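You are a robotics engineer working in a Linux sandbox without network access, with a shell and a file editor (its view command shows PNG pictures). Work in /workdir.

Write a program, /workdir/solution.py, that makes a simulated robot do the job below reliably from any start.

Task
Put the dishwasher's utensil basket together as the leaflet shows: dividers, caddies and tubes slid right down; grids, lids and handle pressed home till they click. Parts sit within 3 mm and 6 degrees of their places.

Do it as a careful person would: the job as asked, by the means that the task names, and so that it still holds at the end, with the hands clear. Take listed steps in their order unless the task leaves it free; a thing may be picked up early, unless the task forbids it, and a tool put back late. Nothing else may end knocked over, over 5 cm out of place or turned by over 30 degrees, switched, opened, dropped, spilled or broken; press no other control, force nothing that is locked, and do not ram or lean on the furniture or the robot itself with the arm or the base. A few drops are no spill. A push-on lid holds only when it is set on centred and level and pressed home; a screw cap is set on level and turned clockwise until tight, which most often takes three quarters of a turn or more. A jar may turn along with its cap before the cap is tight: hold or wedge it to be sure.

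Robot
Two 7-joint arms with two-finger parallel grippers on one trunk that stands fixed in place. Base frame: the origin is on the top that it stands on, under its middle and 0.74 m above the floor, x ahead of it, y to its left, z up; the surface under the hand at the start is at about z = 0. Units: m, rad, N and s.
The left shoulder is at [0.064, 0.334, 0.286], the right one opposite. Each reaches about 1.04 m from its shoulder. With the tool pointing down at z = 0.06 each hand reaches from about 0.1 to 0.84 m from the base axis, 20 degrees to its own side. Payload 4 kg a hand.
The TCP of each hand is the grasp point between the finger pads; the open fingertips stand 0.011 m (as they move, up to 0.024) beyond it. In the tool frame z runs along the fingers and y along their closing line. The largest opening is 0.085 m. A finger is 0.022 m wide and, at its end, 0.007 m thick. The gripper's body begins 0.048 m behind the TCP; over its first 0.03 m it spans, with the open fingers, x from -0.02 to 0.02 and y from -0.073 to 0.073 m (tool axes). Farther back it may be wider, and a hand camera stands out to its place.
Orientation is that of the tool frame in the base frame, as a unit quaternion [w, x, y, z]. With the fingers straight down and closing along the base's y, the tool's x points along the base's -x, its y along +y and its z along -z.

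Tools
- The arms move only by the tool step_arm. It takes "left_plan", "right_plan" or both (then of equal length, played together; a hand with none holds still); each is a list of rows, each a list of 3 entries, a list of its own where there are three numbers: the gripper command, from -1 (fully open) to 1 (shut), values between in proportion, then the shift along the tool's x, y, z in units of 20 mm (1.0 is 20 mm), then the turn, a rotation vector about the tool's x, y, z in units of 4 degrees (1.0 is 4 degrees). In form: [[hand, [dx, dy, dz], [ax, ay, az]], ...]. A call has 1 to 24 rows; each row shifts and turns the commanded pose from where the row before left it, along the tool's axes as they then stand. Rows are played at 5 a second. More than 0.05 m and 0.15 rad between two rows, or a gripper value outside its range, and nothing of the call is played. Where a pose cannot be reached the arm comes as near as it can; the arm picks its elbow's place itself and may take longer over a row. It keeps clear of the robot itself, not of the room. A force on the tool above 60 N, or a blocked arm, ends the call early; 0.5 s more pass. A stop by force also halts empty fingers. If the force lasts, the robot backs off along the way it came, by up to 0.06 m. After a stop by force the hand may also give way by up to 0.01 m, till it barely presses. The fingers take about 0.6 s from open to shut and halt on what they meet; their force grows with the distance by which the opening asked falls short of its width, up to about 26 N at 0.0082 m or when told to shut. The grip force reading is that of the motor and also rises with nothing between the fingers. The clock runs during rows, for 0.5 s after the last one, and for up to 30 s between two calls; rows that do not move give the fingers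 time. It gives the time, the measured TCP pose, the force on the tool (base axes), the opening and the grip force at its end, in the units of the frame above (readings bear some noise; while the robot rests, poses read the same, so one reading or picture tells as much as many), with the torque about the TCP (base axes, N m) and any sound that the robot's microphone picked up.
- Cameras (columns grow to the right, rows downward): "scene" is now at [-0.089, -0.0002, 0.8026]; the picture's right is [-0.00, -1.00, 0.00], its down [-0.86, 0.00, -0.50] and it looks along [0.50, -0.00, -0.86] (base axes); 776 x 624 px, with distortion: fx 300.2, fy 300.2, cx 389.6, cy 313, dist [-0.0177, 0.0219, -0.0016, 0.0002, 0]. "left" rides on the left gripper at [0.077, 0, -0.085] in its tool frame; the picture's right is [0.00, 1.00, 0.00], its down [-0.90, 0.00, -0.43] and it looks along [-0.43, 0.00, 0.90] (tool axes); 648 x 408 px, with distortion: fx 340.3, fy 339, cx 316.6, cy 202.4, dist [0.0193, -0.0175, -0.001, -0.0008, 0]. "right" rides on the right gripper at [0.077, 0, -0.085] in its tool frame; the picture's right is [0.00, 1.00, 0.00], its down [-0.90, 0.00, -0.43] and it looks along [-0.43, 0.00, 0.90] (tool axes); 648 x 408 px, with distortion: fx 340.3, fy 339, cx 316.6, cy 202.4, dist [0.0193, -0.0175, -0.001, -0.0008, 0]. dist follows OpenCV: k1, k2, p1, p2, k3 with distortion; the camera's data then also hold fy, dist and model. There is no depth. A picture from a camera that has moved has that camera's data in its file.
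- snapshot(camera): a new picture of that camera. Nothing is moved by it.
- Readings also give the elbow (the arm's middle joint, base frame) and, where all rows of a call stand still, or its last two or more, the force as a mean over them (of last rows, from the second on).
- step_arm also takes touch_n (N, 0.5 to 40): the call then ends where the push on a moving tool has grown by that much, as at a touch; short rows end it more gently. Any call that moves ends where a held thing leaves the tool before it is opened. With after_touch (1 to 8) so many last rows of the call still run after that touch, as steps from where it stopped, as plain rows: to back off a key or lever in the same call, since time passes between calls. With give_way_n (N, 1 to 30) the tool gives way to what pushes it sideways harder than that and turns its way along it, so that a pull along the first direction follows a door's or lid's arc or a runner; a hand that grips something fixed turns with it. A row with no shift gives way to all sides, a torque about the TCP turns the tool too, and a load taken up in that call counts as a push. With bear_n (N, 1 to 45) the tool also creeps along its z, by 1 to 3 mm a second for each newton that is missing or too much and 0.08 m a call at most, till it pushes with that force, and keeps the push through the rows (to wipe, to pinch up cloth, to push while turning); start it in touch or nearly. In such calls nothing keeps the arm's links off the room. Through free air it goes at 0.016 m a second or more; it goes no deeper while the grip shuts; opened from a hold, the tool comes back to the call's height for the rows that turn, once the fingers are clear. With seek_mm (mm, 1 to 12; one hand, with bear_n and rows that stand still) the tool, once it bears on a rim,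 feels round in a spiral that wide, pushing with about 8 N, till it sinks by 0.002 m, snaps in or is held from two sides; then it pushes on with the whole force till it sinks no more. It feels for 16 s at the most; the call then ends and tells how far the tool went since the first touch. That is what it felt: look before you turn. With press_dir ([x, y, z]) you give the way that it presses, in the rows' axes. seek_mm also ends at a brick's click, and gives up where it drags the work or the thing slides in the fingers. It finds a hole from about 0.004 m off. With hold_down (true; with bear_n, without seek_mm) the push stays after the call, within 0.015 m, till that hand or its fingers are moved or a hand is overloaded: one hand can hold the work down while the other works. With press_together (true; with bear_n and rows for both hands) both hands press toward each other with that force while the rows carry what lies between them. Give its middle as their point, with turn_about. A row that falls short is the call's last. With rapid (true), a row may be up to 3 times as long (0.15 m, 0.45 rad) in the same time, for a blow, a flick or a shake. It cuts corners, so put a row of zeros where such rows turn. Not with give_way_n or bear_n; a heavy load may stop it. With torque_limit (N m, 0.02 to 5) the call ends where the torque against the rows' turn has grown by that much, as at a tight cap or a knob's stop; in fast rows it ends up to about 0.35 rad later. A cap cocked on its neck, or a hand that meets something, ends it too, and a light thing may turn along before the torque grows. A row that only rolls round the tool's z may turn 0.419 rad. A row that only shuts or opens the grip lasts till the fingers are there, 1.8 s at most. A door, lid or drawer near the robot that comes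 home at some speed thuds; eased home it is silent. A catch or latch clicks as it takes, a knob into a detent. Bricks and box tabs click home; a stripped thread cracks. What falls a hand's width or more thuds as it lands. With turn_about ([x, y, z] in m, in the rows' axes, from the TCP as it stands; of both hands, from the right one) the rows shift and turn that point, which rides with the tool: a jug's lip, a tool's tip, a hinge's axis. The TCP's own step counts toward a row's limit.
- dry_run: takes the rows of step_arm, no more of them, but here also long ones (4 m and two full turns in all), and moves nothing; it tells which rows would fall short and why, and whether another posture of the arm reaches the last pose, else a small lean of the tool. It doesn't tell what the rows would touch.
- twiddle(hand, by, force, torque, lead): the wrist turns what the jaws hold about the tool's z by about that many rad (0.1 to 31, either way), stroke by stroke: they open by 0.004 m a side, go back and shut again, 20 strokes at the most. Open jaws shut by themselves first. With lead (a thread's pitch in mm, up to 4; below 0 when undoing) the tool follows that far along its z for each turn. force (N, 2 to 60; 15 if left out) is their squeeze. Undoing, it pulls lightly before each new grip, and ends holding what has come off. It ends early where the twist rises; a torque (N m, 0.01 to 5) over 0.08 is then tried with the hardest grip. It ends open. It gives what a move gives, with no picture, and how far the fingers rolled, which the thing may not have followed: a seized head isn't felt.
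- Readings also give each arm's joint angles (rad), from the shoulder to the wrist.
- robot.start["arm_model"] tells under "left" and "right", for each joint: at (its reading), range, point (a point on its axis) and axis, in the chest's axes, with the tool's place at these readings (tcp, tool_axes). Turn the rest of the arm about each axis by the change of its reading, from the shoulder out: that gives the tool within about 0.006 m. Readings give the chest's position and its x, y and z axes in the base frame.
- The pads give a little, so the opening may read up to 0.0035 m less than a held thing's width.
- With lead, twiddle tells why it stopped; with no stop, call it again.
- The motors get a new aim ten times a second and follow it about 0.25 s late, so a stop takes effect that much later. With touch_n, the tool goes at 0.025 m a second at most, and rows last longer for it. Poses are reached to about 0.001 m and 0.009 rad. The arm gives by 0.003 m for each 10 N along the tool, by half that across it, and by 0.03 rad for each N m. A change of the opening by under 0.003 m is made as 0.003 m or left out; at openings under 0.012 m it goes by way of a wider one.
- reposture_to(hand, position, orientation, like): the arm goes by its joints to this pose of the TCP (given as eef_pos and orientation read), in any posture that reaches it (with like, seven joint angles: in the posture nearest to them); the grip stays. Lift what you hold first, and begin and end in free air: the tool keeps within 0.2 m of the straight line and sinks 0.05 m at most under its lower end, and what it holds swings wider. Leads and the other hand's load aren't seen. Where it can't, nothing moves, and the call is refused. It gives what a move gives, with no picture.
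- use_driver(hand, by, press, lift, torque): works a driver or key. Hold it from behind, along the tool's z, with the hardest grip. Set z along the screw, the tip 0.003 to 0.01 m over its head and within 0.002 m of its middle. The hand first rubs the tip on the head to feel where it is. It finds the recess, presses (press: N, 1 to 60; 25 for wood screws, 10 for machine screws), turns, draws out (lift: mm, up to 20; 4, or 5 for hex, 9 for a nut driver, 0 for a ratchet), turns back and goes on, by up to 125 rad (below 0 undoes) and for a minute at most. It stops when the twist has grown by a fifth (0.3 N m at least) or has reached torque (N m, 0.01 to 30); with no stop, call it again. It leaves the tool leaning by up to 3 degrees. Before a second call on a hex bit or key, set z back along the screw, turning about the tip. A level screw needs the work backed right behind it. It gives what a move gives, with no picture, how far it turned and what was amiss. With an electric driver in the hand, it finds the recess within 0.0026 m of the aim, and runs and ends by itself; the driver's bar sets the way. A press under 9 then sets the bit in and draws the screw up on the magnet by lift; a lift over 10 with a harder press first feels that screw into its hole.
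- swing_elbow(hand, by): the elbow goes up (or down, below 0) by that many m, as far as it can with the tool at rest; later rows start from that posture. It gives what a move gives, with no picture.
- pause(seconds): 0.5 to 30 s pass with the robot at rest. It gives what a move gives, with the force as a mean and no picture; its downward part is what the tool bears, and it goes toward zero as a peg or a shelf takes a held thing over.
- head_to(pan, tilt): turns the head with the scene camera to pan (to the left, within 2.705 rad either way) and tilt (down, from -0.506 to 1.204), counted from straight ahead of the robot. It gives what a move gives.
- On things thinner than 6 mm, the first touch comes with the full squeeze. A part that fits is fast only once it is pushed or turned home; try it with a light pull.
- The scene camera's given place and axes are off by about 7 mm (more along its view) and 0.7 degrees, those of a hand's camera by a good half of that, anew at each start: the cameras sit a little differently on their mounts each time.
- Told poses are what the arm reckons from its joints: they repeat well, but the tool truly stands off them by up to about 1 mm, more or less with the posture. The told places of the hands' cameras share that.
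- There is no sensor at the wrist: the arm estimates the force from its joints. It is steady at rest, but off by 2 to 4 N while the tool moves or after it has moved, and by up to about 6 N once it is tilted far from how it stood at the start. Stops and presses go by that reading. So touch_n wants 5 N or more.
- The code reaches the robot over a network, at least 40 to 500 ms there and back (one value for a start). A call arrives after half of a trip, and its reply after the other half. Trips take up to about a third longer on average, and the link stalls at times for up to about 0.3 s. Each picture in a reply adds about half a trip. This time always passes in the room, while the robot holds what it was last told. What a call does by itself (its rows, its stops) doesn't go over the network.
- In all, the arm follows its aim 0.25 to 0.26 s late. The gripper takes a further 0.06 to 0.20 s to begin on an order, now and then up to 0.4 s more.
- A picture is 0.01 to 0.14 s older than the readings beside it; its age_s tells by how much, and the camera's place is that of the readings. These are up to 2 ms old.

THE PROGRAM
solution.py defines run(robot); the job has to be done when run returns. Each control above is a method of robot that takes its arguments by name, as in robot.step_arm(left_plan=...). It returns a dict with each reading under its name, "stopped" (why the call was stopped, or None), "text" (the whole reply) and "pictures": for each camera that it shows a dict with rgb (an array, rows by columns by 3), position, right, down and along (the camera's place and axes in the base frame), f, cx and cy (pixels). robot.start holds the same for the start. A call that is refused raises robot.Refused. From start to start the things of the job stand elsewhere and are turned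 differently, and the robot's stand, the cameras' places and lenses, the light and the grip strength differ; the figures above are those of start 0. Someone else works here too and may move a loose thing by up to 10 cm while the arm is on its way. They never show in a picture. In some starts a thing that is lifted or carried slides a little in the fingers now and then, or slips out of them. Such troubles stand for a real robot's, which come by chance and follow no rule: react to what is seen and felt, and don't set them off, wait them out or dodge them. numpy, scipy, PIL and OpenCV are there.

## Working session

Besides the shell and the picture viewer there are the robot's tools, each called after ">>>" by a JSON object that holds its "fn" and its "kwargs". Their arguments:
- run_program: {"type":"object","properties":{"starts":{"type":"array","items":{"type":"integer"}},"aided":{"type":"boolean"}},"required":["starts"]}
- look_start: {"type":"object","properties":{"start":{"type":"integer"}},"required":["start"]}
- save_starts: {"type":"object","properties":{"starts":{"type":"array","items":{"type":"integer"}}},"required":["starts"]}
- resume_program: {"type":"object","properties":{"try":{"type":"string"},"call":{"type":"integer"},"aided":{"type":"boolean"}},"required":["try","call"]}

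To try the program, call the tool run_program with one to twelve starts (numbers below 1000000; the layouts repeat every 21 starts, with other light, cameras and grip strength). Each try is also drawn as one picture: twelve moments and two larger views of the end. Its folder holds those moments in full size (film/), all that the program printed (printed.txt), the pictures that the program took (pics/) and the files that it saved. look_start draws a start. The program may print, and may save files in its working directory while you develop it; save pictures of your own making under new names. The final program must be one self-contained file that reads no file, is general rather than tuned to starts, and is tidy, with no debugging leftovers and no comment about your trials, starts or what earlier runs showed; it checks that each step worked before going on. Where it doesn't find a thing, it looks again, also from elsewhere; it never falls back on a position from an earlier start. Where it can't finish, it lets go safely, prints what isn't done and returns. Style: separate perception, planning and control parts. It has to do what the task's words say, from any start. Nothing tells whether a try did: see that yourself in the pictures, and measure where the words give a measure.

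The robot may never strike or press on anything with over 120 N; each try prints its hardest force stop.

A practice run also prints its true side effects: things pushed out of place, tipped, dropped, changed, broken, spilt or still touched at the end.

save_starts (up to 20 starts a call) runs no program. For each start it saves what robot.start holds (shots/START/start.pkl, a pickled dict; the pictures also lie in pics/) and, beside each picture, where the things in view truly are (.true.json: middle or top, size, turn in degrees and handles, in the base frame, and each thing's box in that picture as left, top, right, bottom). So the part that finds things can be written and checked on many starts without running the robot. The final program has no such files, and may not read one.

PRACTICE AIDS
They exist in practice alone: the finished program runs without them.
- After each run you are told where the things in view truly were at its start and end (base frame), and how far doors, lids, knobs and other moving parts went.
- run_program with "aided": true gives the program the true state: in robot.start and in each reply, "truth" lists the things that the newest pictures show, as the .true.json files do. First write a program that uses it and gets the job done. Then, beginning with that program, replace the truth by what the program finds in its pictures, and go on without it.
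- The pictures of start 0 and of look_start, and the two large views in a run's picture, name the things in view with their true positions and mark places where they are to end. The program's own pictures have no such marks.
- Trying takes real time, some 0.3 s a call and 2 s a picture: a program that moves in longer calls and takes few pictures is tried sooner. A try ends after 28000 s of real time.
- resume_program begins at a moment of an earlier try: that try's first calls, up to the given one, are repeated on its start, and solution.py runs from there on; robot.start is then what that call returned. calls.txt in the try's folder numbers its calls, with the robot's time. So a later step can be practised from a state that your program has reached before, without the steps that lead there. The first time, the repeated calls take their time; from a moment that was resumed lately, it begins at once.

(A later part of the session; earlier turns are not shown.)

View /workdir/view/a.png

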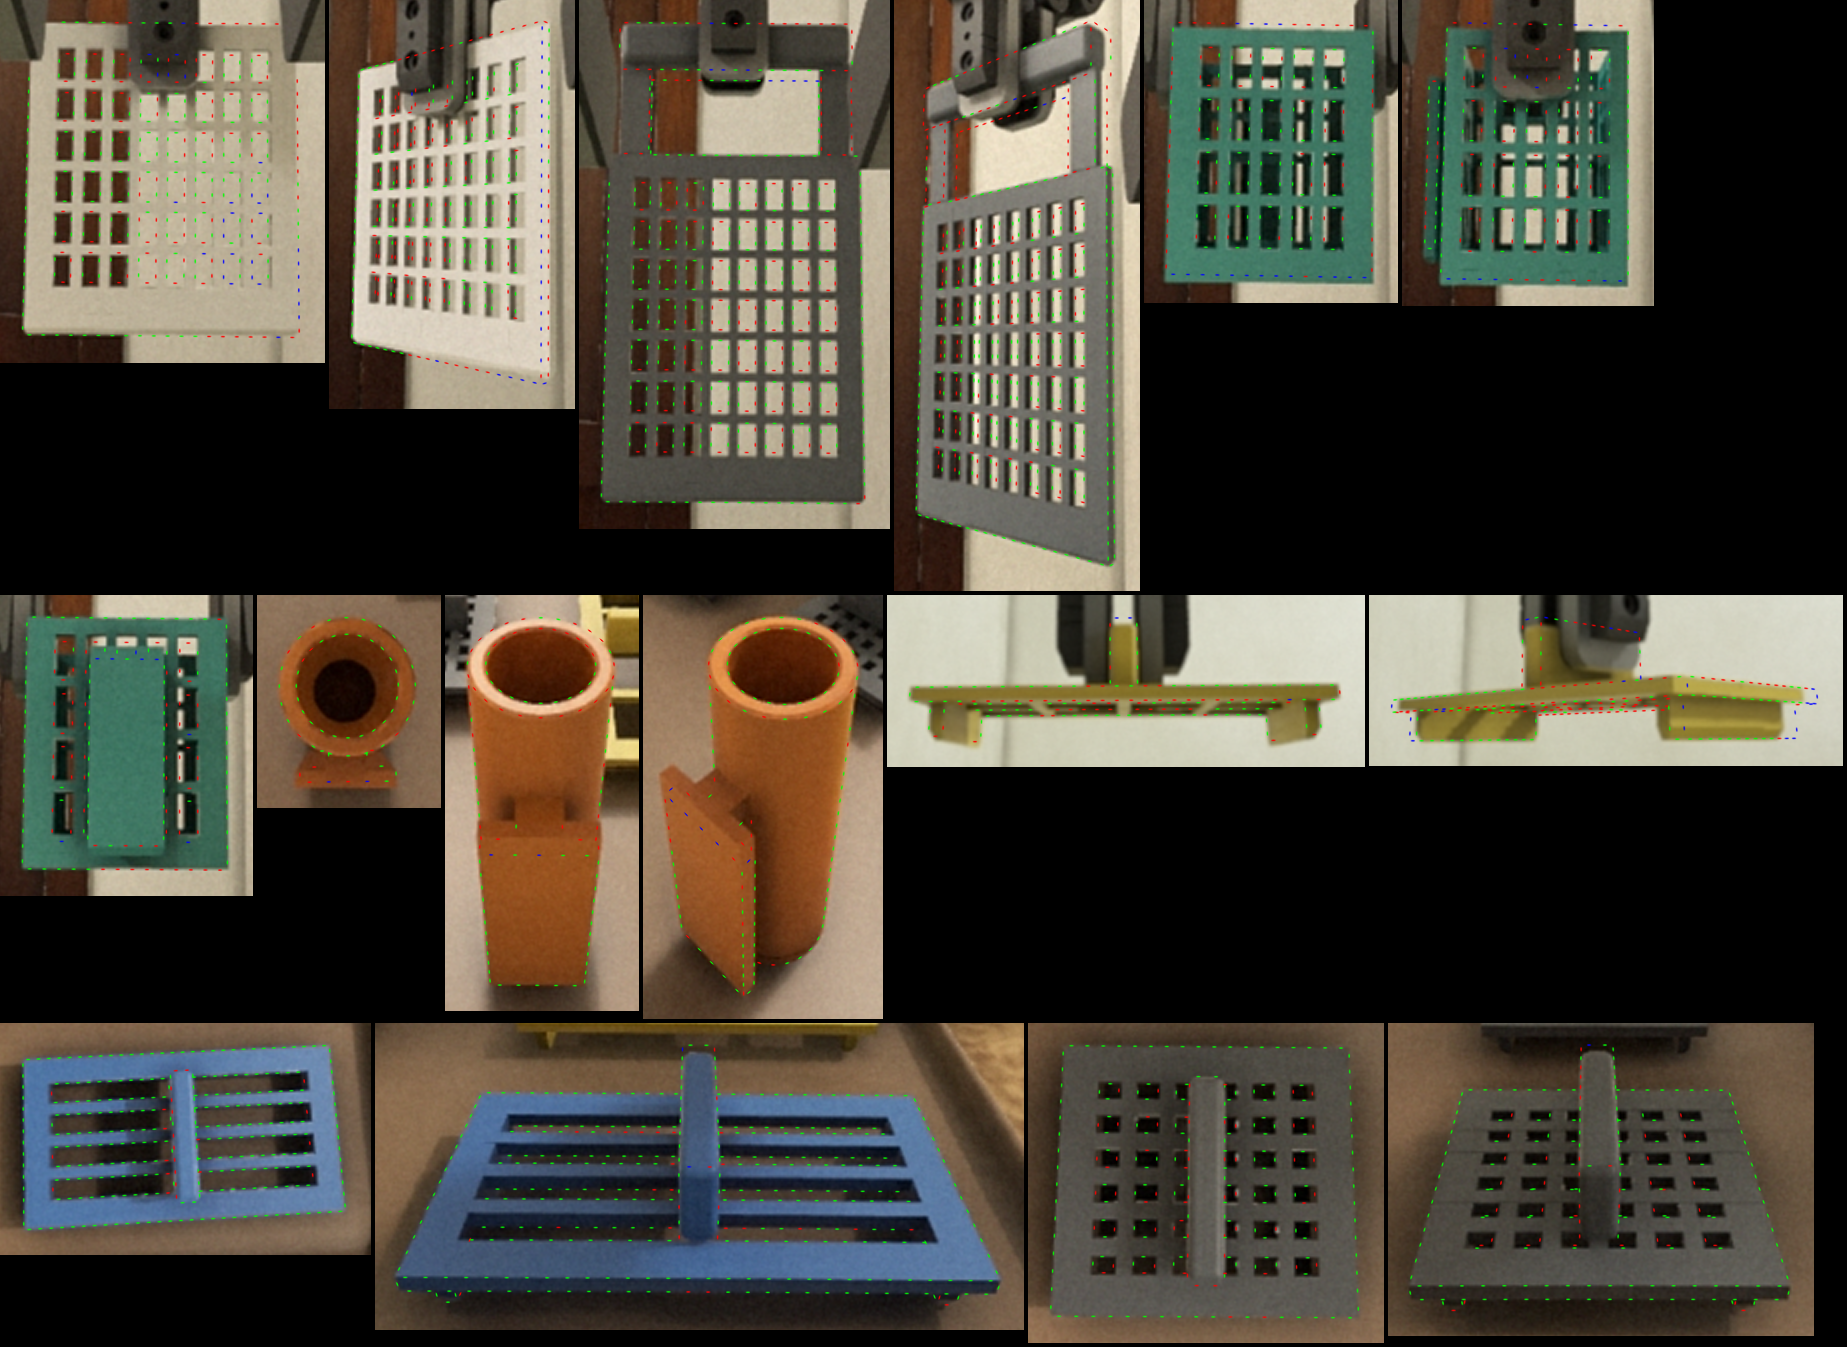

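```bash
cd /workdir; ls -la . dev dev/src runs 2>/dev/null | head -100; cat dev/src/a_geometry.py dev/src/b_shapes.py
```

```text
.:
total 44
drwxr-xr-x  8 agent agent 4096 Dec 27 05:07 .
drwxr-xr-x 22 root  root  4096 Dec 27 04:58 ..
drwxr-xr-x  3 agent agent 4096 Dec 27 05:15 dev
drwxr-xr-x  2 agent agent 4096 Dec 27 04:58 pics
drwxr-xr-x  6 agent agent 4096 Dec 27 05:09 runs
drwxr-xr-x 22 agent agent 4096 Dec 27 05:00 shots
-rw-r--r--  1 agent agent 6506 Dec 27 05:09 solution.py
drwxr-xr-x  3 agent agent 4096 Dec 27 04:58 start0
drwxr-xr-x  2 agent agent 4096 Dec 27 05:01 view

dev:
total 76
drwxr-xr-x 3 agent agent 4096 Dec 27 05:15 .
drwxr-xr-x 8 agent agent 4096 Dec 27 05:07 ..
-rw-r--r-- 1 agent agent 2874 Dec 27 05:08 cal0.pkl
-rw-r--r-- 1 agent agent 3276 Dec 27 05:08 cal0.py
-rw-r--r-- 1 agent agent 4191 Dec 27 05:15 cal1.pkl
-rw-r--r-- 1 agent agent 1167 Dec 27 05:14 cal1.py
-rw-r--r-- 1 agent agent  597 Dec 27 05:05 crop.py
-rw-r--r-- 1 agent agent 5511 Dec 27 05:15 dims.py
-rw-r--r-- 1 agent agent 1306 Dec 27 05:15 dv.py
-rw-r--r-- 1 agent agent 4363 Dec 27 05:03 lib0.py
-rw-r--r-- 1 agent agent 1983 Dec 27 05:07 meas.py
-rw-r--r-- 1 agent agent  614 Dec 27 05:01 mont.py
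-rw-r--r-- 1 agent agent  889 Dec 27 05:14 ov0.py
drwxr-xr-x 2 agent agent 4096 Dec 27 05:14 src
-rw-r--r-- 1 agent agent  764 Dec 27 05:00 t1.py
-rw-r--r-- 1 agent agent  426 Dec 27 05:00 t2.py

dev/src:
total 40
drwxr-xr-x 2 agent agent  4096 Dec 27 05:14 .
drwxr-xr-x 3 agent agent  4096 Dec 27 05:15 ..
-rw-r--r-- 1 agent agent  2742 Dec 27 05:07 a_geometry.py
-rw-r--r-- 1 agent agent 10378 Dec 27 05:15 b_shapes.py
-rw-r--r-- 1 agent agent 13293 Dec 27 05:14 c_vision.py

runs:
total 24
drwxr-xr-x 6 agent agent 4096 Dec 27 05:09 .
drwxr-xr-x 8 agent agent 4096 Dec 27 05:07 ..
drwxr-xr-x 3 agent agent 4096 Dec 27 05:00 002_start2
drwxr-xr-x 4 agent agent 4096 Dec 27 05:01 003_start0
drwxr-xr-x 4 agent agent 4096 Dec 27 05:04 004_start0
drwxr-xr-x 4 agent agent 4096 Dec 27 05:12 005_start0
import numpy as np
import cv2
from scipy.spatial.transform import Rotation

MM = 0.001
DEG = np.pi / 180
UP = np.array([0.0, 0.0, 1.0])


# ======================================================================
# Geometry
# ======================================================================

def rotation(vector):
    return cv2.Rodrigues(np.asarray(vector, float))[0]


def rotation_vector(matrix):
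    return Rotation.from_matrix(matrix[:3, :3]).as_rotvec()


def frame(position=(0, 0, 0), axes=None):
    pose = np.eye(4)
    pose[:3, 3] = position
    if axes is not None:
        pose[:3, :3] = axes
    return pose


def shift(x=0.0, y=0.0, z=0.0):
    return frame((x, y, z))


def turn(x=0.0, y=0.0, z=0.0):
    return frame(axes=rotation((x, y, z)))


def inverse(pose):
    return frame(-pose[:3, :3].T @ pose[:3, 3], pose[:3, :3].T)


def apply(pose, points):
    return np.asarray(points) @ pose[:3, :3].T + pose[:3, 3]


def nudge(pose, twist):
    """The pose shifted and turned about its own origin, along the outer axes."""
    return frame(pose[:3, 3] + twist[:3], rotation(twist[3:]) @ pose[:3, :3])


def twist_between(start, end):
    return np.r_[end[:3, 3] - start[:3, 3], rotation_vector(end[:3, :3] @ start[:3, :3].T)]


def gap_between(start, end):
    twist = twist_between(start, end)
    return np.linalg.norm(twist[:3]), np.linalg.norm(twist[3:])


def heading(pose):
    return np.arctan2(pose[1, 0], pose[0, 0])


def wrap(angle):
    return (angle + np.pi) % (2 * np.pi) - np.pi


def unit(vectors):
    vectors = np.asarray(vectors, float)
    return vectors / np.maximum(np.linalg.norm(vectors, axis=-1, keepdims=True), 1e-12)


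def squared_up(matrix):
    left, _, right = np.linalg.svd(matrix)
    return left @ right


def ray_spans(origin, rays, boxes):
    """Where each ray enters and leaves each box, in multiples of the ray."""
    rays = np.where(np.abs(rays) < 1e-9, 1e-9, rays).astype(np.float32)
    corners = (boxes - origin).astype(np.float32)
    enter, leave = None, None
    for axis in range(3):
        low = corners[None, :, 0, axis] / rays[:, axis, None]
        high = corners[None, :, 1, axis] / rays[:, axis, None]
        near, far = np.minimum(low, high), np.maximum(low, high)
        enter = near if enter is None else np.maximum(enter, near)
        leave = far if leave is None else np.minimum(leave, far)
    return enter, leave


def box_distance(points, boxes):
    """Signed distance of each point from the nearest of the boxes."""
    middle, half = boxes.mean(1), (boxes[:, 1] - boxes[:, 0]) / 2
    excess = np.abs(points[:, None] - middle) - half
    outside = np.linalg.norm(np.maximum(excess, 0), axis=2)
    return (outside + np.minimum(excess.max(2), 0)).min(1)
from a_geometry import *  #DEV


# ======================================================================
# Shapes of the things (mm; each stands on z = 0 of its own frame)
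# ======================================================================

def block(x, y, z):
    """A box from three (low, high) spans; a single number spans both ways."""
    spans = [sorted(span) if np.ndim(span) else (-span, span) for span in (x, y, z)]
    return np.array(spans, float).T * MM


def holes(count, pitch, width, middle=0.0):
    centres = middle + (np.arange(count) - (count - 1) / 2) * pitch
    return [((centre - width / 2) * MM, (centre + width / 2) * MM) for centre in centres]


def perforated(plate, **holes_by_axis):
    """The bars that are left of a plate with rows and columns of holes."""
    bars = []
    for name, openings in holes_by_axis.items():
        axis = "xyz".index(name)
        stops = [plate[0, axis], *np.ravel(openings), plate[1, axis]]
        for low, high in zip(stops[::2], stops[1::2]):
            bars.append(plate.copy())
            bars[-1][:, axis] = low, high
    return bars


def box_edges(boxes, spacing):
    """Points on the convex edges of a union of boxes: places, directions, face normals."""
    boxes = np.round(boxes, 6)
    cuts = [np.unique(boxes[:, :, axis]) for axis in range(3)]
    filled = np.zeros([len(cut) + 1 for cut in cuts], bool)
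    for box in boxes:
        filled[tuple(slice(*np.searchsorted(cuts[a], box[:, a]) + 1) for a in range(3))] = True
    points, directions, normals = [], [], []
    axes = np.eye(3)
    for along, first, second in ((0, 1, 2), (1, 2, 0), (2, 0, 1)):
        cells = filled.transpose(first, second, along)
        around = {(1, 1): cells[:-1, :-1], (1, -1): cells[:-1, 1:],
                  (-1, 1): cells[1:, :-1], (-1, -1): cells[1:, 1:]}
        alone = sum(cell.astype(int) for cell in around.values()) == 1
        for (out_first, out_second), cell in around.items():
            change = np.diff((cell & alone).astype(int), axis=2)
            for (i, j, start), (_, _, end) in zip(np.argwhere(change > 0), np.argwhere(change < 0)):
                low, high = cuts[along][start], cuts[along][end]
                if high - low < 2.5 * MM:
                    continue
                count = max(1, int((high - low) / spacing))
                for place in low + (np.arange(count) + 0.5) * (high - low) / count:
                    points.append(axes[along] * place + axes[first] * cuts[first][i]
                                  + axes[second] * cuts[second][j])
                    directions.append(axes[along])
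                    normals.append((axes[first] * out_first, axes[second] * out_second))
    return np.array(points), np.array(directions), np.array(normals)


def box_faces(boxes, spacing):
    """Points on the outer faces of a union of boxes, with their normals."""
    points, normals = [], []
    for box in boxes:
        counts = np.maximum(1, np.round((box[1] - box[0]) / spacing)).astype(int)
        ticks = [box[0, a] + (np.arange(n) + 0.5) * (box[1, a] - box[0, a]) / n
                 for a, n in enumerate(counts)]
        for axis in range(3):
            for side in (0, 1):
                grid = np.meshgrid(*(box[side, a] if a == axis else ticks[a] for a in range(3)))
                points.append(np.stack(grid, -1).reshape(-1, 3))
                normals.append(np.tile(np.eye(3)[axis] * (2 * side - 1), (len(points[-1]), 1)))
    points, normals = np.concatenate(points), np.concatenate(normals)
    outer = box_distance(points + 0.2 * MM * normals, boxes) > 0
    return points[outer], normals[outer]


class Shape:
    """A rigid thing: `hull` has its plates without their holes, `bars` with them."""

    def __init__(self, name, colour, plain, plates=(), spacing=4 * MM):
        self.name, self.colour = name, colour
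        self.hull = np.array([*plain, *(plate for plate, _ in plates)])
        self.bars = np.array([*plain, *(bar for plate, pattern in plates
                                        for bar in perforated(plate, **pattern))])
        self.points, self.directions, self.normals = box_edges(self.bars, spacing)
        outward = 0.3 * MM * self.normals
        self.main = np.all([box_distance(self.points + outward[:, k] - outward[:, 1 - k], self.hull) > 0
                            for k in (0, 1)], axis=0)
        self.smooth = np.zeros(len(self.points), bool)
        self.face_points, self.face_normals = box_faces(self.bars, 1.5 * spacing)
        self.measure()

    def measure(self):
        self.bounds = np.array([self.hull[:, 0].min(0), self.hull[:, 1].max(0)])
        self.middle = self.bounds.mean(0)
        self.radius = np.linalg.norm(self.bounds[1] - self.middle)
        self.outline = self.points[self.main]

    def add_pipe(self, outer, inner, height, facets=48):
        """Adds an upright pipe about the z axis."""
        step = 2 * np.pi / facets
        ring = lambda angle: np.array([np.cos(angle), np.sin(angle), 0.0])
        edges, faces = [], []
        for k in range(facets):
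            out, along = ring(k * step), ring(k * step + np.pi / 2)
            sides = ring((k - 0.5) * step), ring((k + 0.5) * step)
            edges += [(out * outer + UP * z, UP, sides, True) for z in np.arange(4 * MM, height, 4 * MM)]
            if k % 2 == 0:
                edges += [(out * outer + UP * height, along, (out, UP), False),
                          (out * inner + UP * height, along, (-out, UP), False),
                          (out * outer, along, (out, -UP), False)]
            if k % 4 == 0:
                faces += [(out * outer + UP * z, out) for z in np.arange(4 * MM, height, 6 * MM)]
                faces += [(out * (outer + inner) / 2 + UP * height, UP)]
        for name, added in zip(("points", "directions", "normals", "smooth"), zip(*edges)):
            setattr(self, name, np.concatenate([getattr(self, name), added]))
        for name, added in zip(("face_points", "face_normals"), zip(*faces)):
            setattr(self, name, np.concatenate([getattr(self, name), added]))
        self.main = np.r_[self.main, np.ones(len(edges), bool)]
        core = [block(*(0.985 * outer / MM * ring(angle)[:2]), (0, height / MM))
                for angle in np.radians([15, 30, 45, 60, 75])]
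        self.hull, self.bars = np.concatenate([self.hull, core]), np.concatenate([self.bars, core])
        self.measure()
        return self


def basket_shape():
    rows = holes(6, 15, 11.5, 52)
    plates = [(block(102, 45, (0, 3)), dict(x=holes(22, 9, 5.5), y=holes(9, 9.33, 5.8)))]
    plain = []
    for side in (-1, 1):
        plates.append((block(102, (42 * side, 45 * side), (0, 100)), dict(x=holes(22, 9, 5.5), z=rows)))
        plates.append((block((99 * side, 102 * side), 45, (0, 100)), dict(y=holes(9, 8.4, 5.2), z=rows)))
        for slot in (-52, 0, 52):
            plain.append(block((slot - 5, slot + 5), (42 * side, 45 * side), (0, 100)))
            plain += [block((slot + 2 * k, slot + 5 * k), (38 * side, 42 * side), (0, 100)) for k in (-1, 1)]
        plain.append(block((99 * side, 102 * side), 13, (0, 60)))
        plain.append(block((52 * side - 13, 52 * side + 13), (-45, -42), (0, 60)))
        for k in (-1, 1):
            plain.append(block((102 * side, 109 * side), (10.5 * k, 13.5 * k), (0, 60)))
            plain.append(block((106 * side, 109 * side), (4.2 * k, 13.5 * k), (0, 60)))
            plain.append(block((52 * side + 10.5 * k, 52 * side + 13.5 * k), (-52, -45), (0, 60)))
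            plain.append(block((52 * side + 4.2 * k, 52 * side + 13.5 * k), (-52, -49), (0, 60)))
    return Shape("basket", "grey", plain, plates, spacing=6 * MM)


def divider_shape():
    plate = block(1.5, 41.5, (0, 96)), dict(y=holes(8, 8.6, 5.3), z=holes(6, 12.4, 9.3, 51))
    return Shape("divider", "white", [], [plate])


def handle_shape():
    plate = block(1.5, 41.5, (0, 112)), dict(y=holes(8, 8.75, 5.5), z=holes(7, 13.1, 9.7, 59))
    posts = [block(3, (28.5 * side, 38.5 * side), (112, 140)) for side in (-1, 1)]
    return Shape("handle", "dark", [*posts, block(5, 38.5, (140, 156))], [plate])


def caddy_shape():
    rows = holes(4, 15, 11.5, 35.5)
    plates = [(block(25, 28, (0, 3)), dict(x=holes(5, 8.8, 5.4), y=holes(5, 10, 6.2)))]
    for side in (-1, 1):
        plates.append((block(25, (25 * side, 28 * side), (0, 70)), dict(x=holes(5, 8.8, 5.4), z=rows)))
        plates.append((block((22 * side, 25 * side), 28, (0, 70)), dict(y=holes(5, 8.8, 5.4), z=rows)))
    rail = [block((-29, -25), 4, (7, 57)), block((-32, -29), 10, (7, 57))]
    return Shape("caddy", "teal", rail, plates)


def tube_shape():
    rail = [block((-16, -11), 4, (4, 54)), block((-19, -16), 10, (4, 54))]
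    return Shape("tube", "orange", rail).add_pipe(12 * MM, 9 * MM, 80 * MM)


def cover_shape(name, colour, half_x, half_y, pattern):
    """A grid or lid: a plate with a fin on top and two skirts below."""
    skirts = [block(half_x - 3.5, ((half_y - 6.5) * side, (half_y - 3.5) * side), (0, 7)) for side in (-1, 1)]
    plate = block(half_x, half_y, (7, 10)), pattern
    return Shape(name, colour, [*skirts, block(17, 3, (10, 26))], [plate], spacing=3 * MM)


BASKET = basket_shape()
DIVIDER = divider_shape()
HANDLE = handle_shape()
CADDY = caddy_shape()
TUBE = tube_shape()
SPOON_GRID = cover_shape("spoon grid", "yellow", 23.5, 45, dict(x=holes(2, 18.25, 14.8), y=holes(4, 19.6, 16.2)))
FORK_GRID = cover_shape("fork grid", "blue", 23.5, 45, dict(x=holes(4, 9, 5.5), y=holes(1, 0, 74.6)))
LID = cover_shape("caddy lid", "dark", 25, 28, dict(x=holes(6, 6.5, 3.3), y=holes(6, 7.6, 4.2)))


def fingertip(opening):
    """How far the fingertips stand beyond the TCP."""
    return np.sqrt(57.5 ** 2 - (opening / 2 / MM - 5.7) ** 2) * MM - 33 * MM


def finger_boxes(opening):
    """Pads, finger backs, knuckles and links in the tool frame."""
    gap, tip = opening / 2 / MM, fingertip(opening) / MM
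    boxes = []
    for side in (-1, 1):
        span = lambda inner, outer: (side * inner, side * outer)
        boxes += [block(11.3, span(gap, gap + 7.5), (tip - 38, tip)),
                  block(11.3, span(gap, gap + 13.5), (tip - 38, tip - 4)),
                  block(14, span(gap, gap + 27), (tip - 54, tip - 33)),
                  block(20, span(max(gap - 8, 3), min(gap + 38, 73)), (tip - 72, tip - 48))]
    return np.array(boxes)
```

```bash
cd /workdir; cat dev/src/c_vision.py; cat dev/lib0.py
```

```text
from b_shapes import *  #DEV


# ======================================================================
# Perception: pictures and model fitting
# ======================================================================

class Body:
    """A shape at a pose."""

    def __init__(self, shape, pose):
        self.shape, self.pose = shape, pose

    @property
    def middle(self):
        return apply(self.pose, self.shape.middle)


class View:
    """One picture, with its camera and the robot parts that hide some of it."""

    def __init__(self, picture, mount=np.eye(4), blinds=()):
        self.rgb = np.ascontiguousarray(picture["rgb"])
        axes = squared_up(np.column_stack([picture[key] for key in ("right", "down", "along")]))
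        self.told = frame(picture["position"], axes)
        self.pose = self.told @ mount
        self.focal = np.array([picture["f"], picture.get("fy", picture["f"])])
        self.centre = np.array([picture["cx"], picture["cy"]])
        self.distortion = np.array(picture.get("dist", np.zeros(5)), float)
        self.size = np.array(self.rgb.shape[1::-1])
        self.blinds = list(blinds)
        self.tones = cv2.GaussianBlur(np.log(self.rgb.astype(np.float32) + 25), (0, 0), 0.7)
        self.cache = {}

    def project(self, points):
        local = (points - self.pose[:3, 3]) @ self.pose[:3, :3]
        depth = np.maximum(local[..., 2], 1e-3)
        x, y = (np.clip(local[..., k] / depth, -1.6, 1.6) for k in (0, 1))
        k1, k2, p1, p2, k3 = self.distortion
        r = x * x + y * y
        radial = 1 + r * (k1 + r * (k2 + r * k3))
        bent = np.stack([x * radial + 2 * p1 * x * y + p2 * (r + 2 * x * x),
                         y * radial + p1 * (r + 2 * y * y) + 2 * p2 * x * y], -1)
        return bent * self.focal + self.centre

    def slopes(self, points):
        """Change of each point's pixel with its place: N x 2 x 3."""
        axes = self.pose[:3, :3]
        local = (points - self.pose[:3, 3]) @ axes
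        depth = local[:, 2, None, None]
        return self.focal[:, None] * (axes.T[:2] - local[:, :2, None] / depth * axes[:, 2]) / depth

    def covers(self, points, margin=3):
        pixels = self.project(points)
        ahead = (points - self.pose[:3, 3]) @ self.pose[:3, 2] > 0.02
        return ahead & np.all((pixels > margin) & (pixels < self.size - 1 - margin), axis=-1)

    def pixel_size(self, point):
        return np.linalg.norm(point - self.pose[:3, 3]) / self.focal[0]

    def likeness(self, colour):
        """How much each pixel looks like this colour, 0 to 1."""
        return np.full(self.rgb.shape[:2], 0.5, np.float32)

    def guide(self, colour, blur):
        """Blurred edge directions (two channels) and colour likeness, for searching."""
        if "edges" not in self.cache:
            dx, dy = (cv2.Sobel(self.tones, cv2.CV_32F, *order, scale=1 / 8) for order in ((1, 0), (0, 1)))
            xx, yy, xy = (dx * dx).sum(2), (dy * dy).sum(2), (dx * dy).sum(2)
            self.cache["edges"] = np.dstack([xx - yy, 2 * xy]) / (xx + yy + 0.07 ** 2)[..., None]
        blur = round(2 * blur) / 2
        if (colour, blur) not in self.cache:
            stack = np.dstack([self.cache["edges"], self.likeness(colour)])
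            self.cache[colour, blur] = cv2.GaussianBlur(stack, (0, 0), max(blur, 0.5))
        return self.cache[colour, blur]


def sample(image, pixels):
    pixels = pixels.astype(np.float32)
    return cv2.remap(image, pixels[..., 0], pixels[..., 1], cv2.INTER_LINEAR,
                     borderMode=cv2.BORDER_REPLICATE)


def hidden_by(boxes, eye, points, slack):
    """Which points lie more than `slack` behind a box, as seen from the eye."""
    rays = points - eye
    enter, leave = ray_spans(eye, rays, boxes)
    limit = 1 - slack / np.linalg.norm(rays, axis=1, keepdims=True)
    return np.any((enter < leave - 1e-4) & (enter < limit) & (leave > 0), axis=1)


def in_sight(view, body, points, others):
    """Which of the body's own points (in its frame) the view shows."""
    placed = apply(body.pose, points)
    seen = view.covers(placed)
    eye = view.pose[:3, 3]
    blockers = [(body.pose, body.shape.hull, 8 * MM), (body.pose, body.shape.bars, 0.4 * MM)]
    blockers += [(other.pose, other.shape.hull, 0.8 * MM) for other in others if other is not body]
    blockers += [(pose, boxes, 0.0) for pose, boxes in view.blinds]
    for pose, boxes, slack in blockers:
        if seen.any():
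            into = inverse(pose)
            seen[seen] = ~hidden_by(boxes, apply(into, eye), apply(into, placed[seen]), slack)
    return seen


def thinned(indices, most):
    return indices if len(indices) <= most else np.sort(np.random.default_rng(0).choice(indices, most, False))


class Edges:
    """The edges of a body that one view should show."""

    def __init__(self, view, body, others=(), main_only=False, most=900):
        shape = body.shape
        sight = unit(apply(inverse(body.pose), view.pose[:3, 3]) - shape.points)
        facing = np.einsum("nkj,nj->nk", shape.normals, sight)
        contour = (facing.max(1) > 0) & (facing.min(1) <= 0)
        crease = (facing.min(1) > 0) & shape.main & ~shape.smooth
        across = np.abs((sight * shape.directions).sum(1)) < 0.93
        wanted = (contour | crease) & across & (shape.main | (not main_only))
        picked = thinned(np.flatnonzero(wanted), 3 * most)
        picked = picked[in_sight(view, body, shape.points[picked], others)]
        self.index = thinned(picked, most)
        self.view, self.body = view, body
        self.contour = contour[self.index]
        self.main = shape.main[self.index]
        self.locate()

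    def __len__(self):
        return len(self.index)

    def locate(self, pose=None):
        """Places, pixels and outward picture normals of the edge points."""
        pose = self.body.pose if pose is None else pose
        shape, axes = self.body.shape, pose[:3, :3]
        self.places = apply(pose, shape.points[self.index])
        self.pixels = self.view.project(self.places)
        self.slopes = self.view.slopes(self.places)
        along = unit(np.einsum("nij,nj->ni", self.slopes, shape.directions[self.index] @ axes.T))
        outward = np.einsum("nij,nj->ni", self.slopes, shape.normals[self.index].sum(1) @ axes.T)
        across = along[:, ::-1] * (1, -1)
        self.across = across * np.where((across * outward).sum(1) < 0, -1, 1)[:, None]

    def match(self, reach):
        """Offset (pixels, outward) of the picture's edge from each point; nan where none."""
        if not len(self):
            return np.zeros(0)
        steps = np.arange(-reach - 2, reach + 2.01, 0.5)
        line = self.pixels[:, None] + self.across[:, None] * steps[:, None]
        along = self.across[:, None, ::-1] * (1.2, -1.2)
        profile = sum(sample(self.view.tones, line + k * along) for k in (-1, 0, 1)) / 3
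        strength = np.linalg.norm(profile[:, 2:] - profile[:, :-2], axis=2)
        left, mid, right = strength[:, 1:-3], strength[:, 2:-2], strength[:, 3:-1]
        likeness = sample(self.view.likeness(self.body.shape.colour), line)
        falling = (likeness[:, :-6] - likeness[:, 6:]) * self.contour[:, None]
        steps = steps[3:-3]
        merit = (mid >= left) * (mid > right) * (mid > 0.022) * mid / (mid + 0.08)
        merit = merit * np.clip(0.6 + 2 * falling, 0, 1) * np.exp(-0.5 * (steps / reach) ** 2)
        rows, best = np.arange(len(self)), merit.argmax(1)
        left, mid, right = left[rows, best], mid[rows, best], right[rows, best]
        offsets = steps[best] + 0.25 * (right - left) / np.maximum(2 * mid - left - right, 1e-6)
        return np.where(merit[rows, best] > 0.05, offsets, np.nan)


def face_places(view, body, others=(), most=200):
    shape = body.shape
    sight = unit(apply(inverse(body.pose), view.pose[:3, 3]) - shape.face_points)
    picked = thinned(np.flatnonzero((sight * shape.face_normals).sum(1) > 0.15), 3 * most)
    picked = thinned(picked[in_sight(view, body, shape.face_points[picked], others)], most)
    return apply(body.pose, shape.face_points[picked])


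class Play:
    """The freedom of a pose in a fit: a twist about a frame, and its likely size."""

    def __init__(self, about, spread):
        self.about, self.spread, self.twist = about, np.asarray(spread, float), np.zeros(6)

    def motion(self):
        return self.about @ frame(self.twist[:3], rotation(self.twist[3:])) @ inverse(self.about)


def twist_rows(about, places, pulls):
    axes = about[:3, :3]
    return np.hstack([pulls @ axes, np.cross(places - about[:3, 3], pulls) @ axes])


def fit(views, plays, others=(), view_spread=None, mount_spread=None, reaches=(3, 2, 1.5), main_only=False):
    """Moves the bodies (keys of `plays`) onto the edges in the views.

    With `view_spread` (one per view) the cameras may move too, and with `mount_spread`
    all of them by one common twist, which is returned as a pose.
    """
    starts = {item: item.pose for item in (*plays, *views)}
    own = [Play(np.eye(4), spread) for spread in view_spread or ()]
    mount = [Play(np.eye(4), mount_spread)] if mount_spread is not None else []
    unknowns = [*plays.values(), *own, *mount]
    column = {play: slice(6 * k, 6 * k + 6) for k, play in enumerate(unknowns)}
    stiffness = np.concatenate([play.spread for play in unknowns]) ** -2.0
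    for reach in reaches:
        seen = [(k, Edges(view, body, [*others, *plays], main_only))
                for k, view in enumerate(views) for body in plays]
        found = [(k, edges, edges.pixels + edges.across * edges.match(reach)[:, None]) for k, edges in seen]
        for _ in range(4):
            normal = np.diag(stiffness)
            load = -stiffness * np.concatenate([play.twist for play in unknowns])
            for k, edges, targets in found:
                good = ~np.isnan(targets[:, 0])
                if good.sum() < 4:
                    continue
                misses = ((targets - edges.pixels) * edges.across).sum(1)[good]
                pulls = np.einsum("ni,nij->nj", edges.across, edges.slopes)[good]
                rows = np.zeros((len(misses), len(stiffness)))
                play = plays[edges.body]
                rows[:, column[play]] = twist_rows(play.about, edges.places[good], pulls)
                for camera_play in own[k:k + 1] + mount:
                    rows[:, column[camera_play]] = -twist_rows(edges.view.pose, edges.places[good], pulls)
                weights = 4 / (1 + len(misses) / 80) / (1 + (misses / (0.4 * reach)) ** 2)
                normal += rows.T @ (rows * weights[:, None])
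                load += rows.T @ (misses * weights)
            step = np.linalg.solve(normal, load)
            for play in unknowns:
                play.twist = play.twist + step[column[play]]
            for body, play in plays.items():
                body.pose = play.motion() @ starts[body]
            for k, view in enumerate(views):
                view.pose = starts[view]
                for camera_play in mount + own[k:k + 1]:
                    view.pose = view.pose @ camera_play.motion()
            for _, edges, _ in found:
                edges.locate()
    return mount[0].motion() if mount else None


def agreement(views, body, others=(), main_only=False):
    """Share of the body's edges in sight that the pictures confirm, and their number."""
    offsets = np.concatenate([Edges(view, body, others, main_only).match(2.0) for view in views])
    return (float(np.nan_to_num(np.exp(-offsets ** 2 / 1.2)).mean()) if len(offsets) else 0.0), len(offsets)


def search(views, body, poses, shifts, step, others=(), main_only=True):
    """Scores each of the poses at each of the shifts, which lie `step` apart."""
    scores = np.zeros((len(poses), len(shifts)))
    shifts = np.asarray(shifts, np.float32)
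    others = [other for other in others if other is not body]
    for view in views:
        blur = 0.45 * step / view.pixel_size(body.middle)
        guide = view.guide(body.shape.colour, blur)
        likeness = np.ascontiguousarray(guide[..., 2])
        for row, pose in zip(scores, poses):
            trial = Body(body.shape, pose)
            edges = Edges(view, trial, others, main_only, most=160)
            faces = face_places(view, trial, others, most=80)
            if len(edges) < 10 or not len(faces):
                continue
            moved = edges.pixels[:, None] + shifts @ edges.slopes.transpose(0, 2, 1)
            nx, ny = edges.across.T
            along = sample(guide, moved)
            line = (nx * nx - ny * ny) @ along[..., 0] + (2 * nx * ny) @ along[..., 1]
            rim = edges.across[:, None] * (1 + blur)
            contrast = edges.contour @ (sample(likeness, moved - rim) - sample(likeness, moved + rim))
            filled = sample(likeness, view.project(faces)[:, None] + shifts @ view.slopes(faces).transpose(0, 2, 1))
            row += (line + contrast) / (len(edges) + 20) + 0.5 * filled.mean(0)
    return scores / len(views)


def lattice_of(step, *half_spans):
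    """All shifts, `step` apart, within the half spans along x, y and z."""
    ticks = [step * np.arange(-round(span / step), round(span / step) + 1) for span in half_spans]
    return np.stack(np.meshgrid(*ticks, indexing="ij"), -1).reshape(-1, len(ticks))
import numpy as np, pickle, time
from scipy.spatial.transform import Rotation as Rot
def quatR(q): return Rot.from_quat([q[1],q[2],q[3],q[0]]).as_matrix()
def Rquat(R):
    q=Rot.from_matrix(R).as_quat(); return [float(v) for v in (q[3],q[0],q[1],q[2])]
def rv2R(v): return Rot.from_rotvec(v).as_matrix()
def R2rv(R): return Rot.from_matrix(R).as_rotvec()
def Rz(a): return rv2R([0,0,a])
def Ry(a): return rv2R([0,a,0])
def Rx(a): return rv2R([a,0,0])
DOWN=np.diag([-1.,1,-1])
CAMP=np.array([0.077,0,-0.085]); CAMA=np.array([-0.43,0,0.903])
D=np.radians
class Kin:
    def __init__(s,m,chest):
        s.q0=np.array(m['at']); s.P=np.array(m['point'])+chest; s.A=np.array(m['axis']); s.A/=np.linalg.norm(s.A,axis=1)[:,None]
        s.tcp=np.array(m['tcp'])+chest; s.R0=np.array(m['tool_axes']).T; s.rng=np.array(m['range'])
        u,_,v=np.linalg.svd(s.R0); s.R0=u@v
    def fk(s,q):
        R=np.eye(3);t=np.zeros(3);P=[];A=[]
        for i in range(7):
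            P.append(R@s.P[i]+t);A.append(R@s.A[i])
            Ri=rv2R(s.A[i]*(q[i]-s.q0[i]))
            t=t+R@(s.P[i]-Ri@s.P[i]);R=R@Ri
        return R@s.tcp+t,R@s.R0,np.array(P),np.array(A)
    def ik(s,p,R,q):
        q=np.array(q,float)
        for it in range(200):
            pp,RR,P,A=s.fk(q)
            e=np.r_[p-pp,R2rv(R@RR.T)*0.3,-q[2]*0.3]
            J=np.vstack([np.cross(A,pp-P).T,A.T*0.3,np.eye(7)[2]*0.3])
            dq=np.linalg.solve(J.T@J+1e-4*np.eye(7),J.T@e)
            q+=dq*min(1,0.3/np.abs(dq).max())
            if np.abs(dq).max()<1e-4: break
        q[6]=(q[6]+np.pi)%(2*np.pi)-np.pi
        return q
class Bot:
    def __init__(s,robot):
        s.r=robot; s.last=robot.start; s.grip={'left':-1,'right':-1}; s.shots=[]
        s.kin={h:Kin(robot.start['arm_model'][h],np.array(robot.start['chest position'])) for h in s.grip}
    def pose(s,h): return np.array(s.last[h+'_eef_pos']),quatR(s.last[h+'_orientation'])
    def q(s,h): return np.array(s.last[h+'_joint angles'])
    def report(s,h,p,R):
        p1,R1=s.pose(h)
        print(len(s.shots),h,np.round(p,3),'err',np.round((p1-p)*1000,1),np.round(np.degrees(R2rv(R1@R.T)),1),np.round(s.q(h),2),'t',s.last['time_s'],s.last[h+'_ft_force'])
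    def posture(s,h,p,R):
        q=s.kin[h].ik(np.array(p),R,[0,0.4,0,1.5,0,1.2,0])
        s.last=s.r.reposture_to(hand=h,position=[float(v) for v in p],orientation=Rquat(R),like=[float(v) for v in np.clip(q,-3.05,3.05)])
        s.report(h,np.array(p),R)
    def goto(s,h,p,R,grip=None,step=0.04,turn=0.13,quiet=False,**kw):
        if grip is not None: s.grip[h]=grip
        p0,R0=s.pose(h); p=np.array(p,float)
        q0=s.q(h); q1=s.kin[h].ik(p,R,q0)
        rel=R0.T@R
        tw=2*np.arctan2(*Rot.from_matrix(rel).as_quat()[[2,3]])
        sw=R2rv(rel@Rz(-tw))
        sg=1 if h=='left' else -1
        tw=(tw+np.pi)%(2*np.pi)-np.pi
        want=(q1[6]-q0[6])*sg
        tw+=2*np.pi*np.round((want-tw)/(2*np.pi))
        n=int(max(1,np.ceil(np.linalg.norm(p-p0)/step),np.ceil(np.hypot(np.linalg.norm(sw),tw)/turn)))
        rows=[]
        Rs=[R0@rv2R(sw*i/n)@Rz(tw*i/n) for i in range(n+1)]
        for i in range(n):
            rows.append([s.grip[h],[float(v) for v in Rs[i].T@(p-p0)/n/0.02],[float(v) for v in R2rv(Rs[i].T@Rs[i+1])/D(4)]])
        for i in range(0,n,24):
            s.last=s.r.step_arm(**{h+'_plan':rows[i:i+24]},**kw)
            if s.last['stopped']: print('STOP',s.last['stopped']); break
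        if not quiet: s.report(h,p,R)
    def look(s,h,target,dist,yaw,tilt=0,name='',zmin=0.115,via=0):
        """target appears in the upper, finger-free half"""
        R=Rz(D(yaw))@Ry(-D(tilt))@DOWN
        ray=R@Ry(-D(14))@np.array([0,0,1.])
        p=np.array(target)-ray*dist-R@CAMP
        if p[2]<zmin: p=p-ray*(zmin-p[2])/-ray[2]
        if via:
            p0,R0=s.pose(h)
            if p0[2]<via: s.goto(h,[p0[0],p0[1],via],R0,quiet=True)
            s.goto(h,[p[0],p[1],max(via,p[2])],R,quiet=True)
        s.goto(h,p,R)
        return s.snap(h,name)
    def snap(s,h,name=''):
        r=s.r.snapshot(camera=h)
        pic=r['pictures'][h]
        d=dict(pic); d['name']=name; d['cam']=h; d['truth']=r.get('truth')
        for k in ('eef_pos','orientation','opening','joint angles'):
            if h!='scene': d[k]=s.last[h+'_'+k]
        s.shots.append(d)
        return r
    def save(s): pickle.dump(s.shots,open('shots.pkl','wb'))
```

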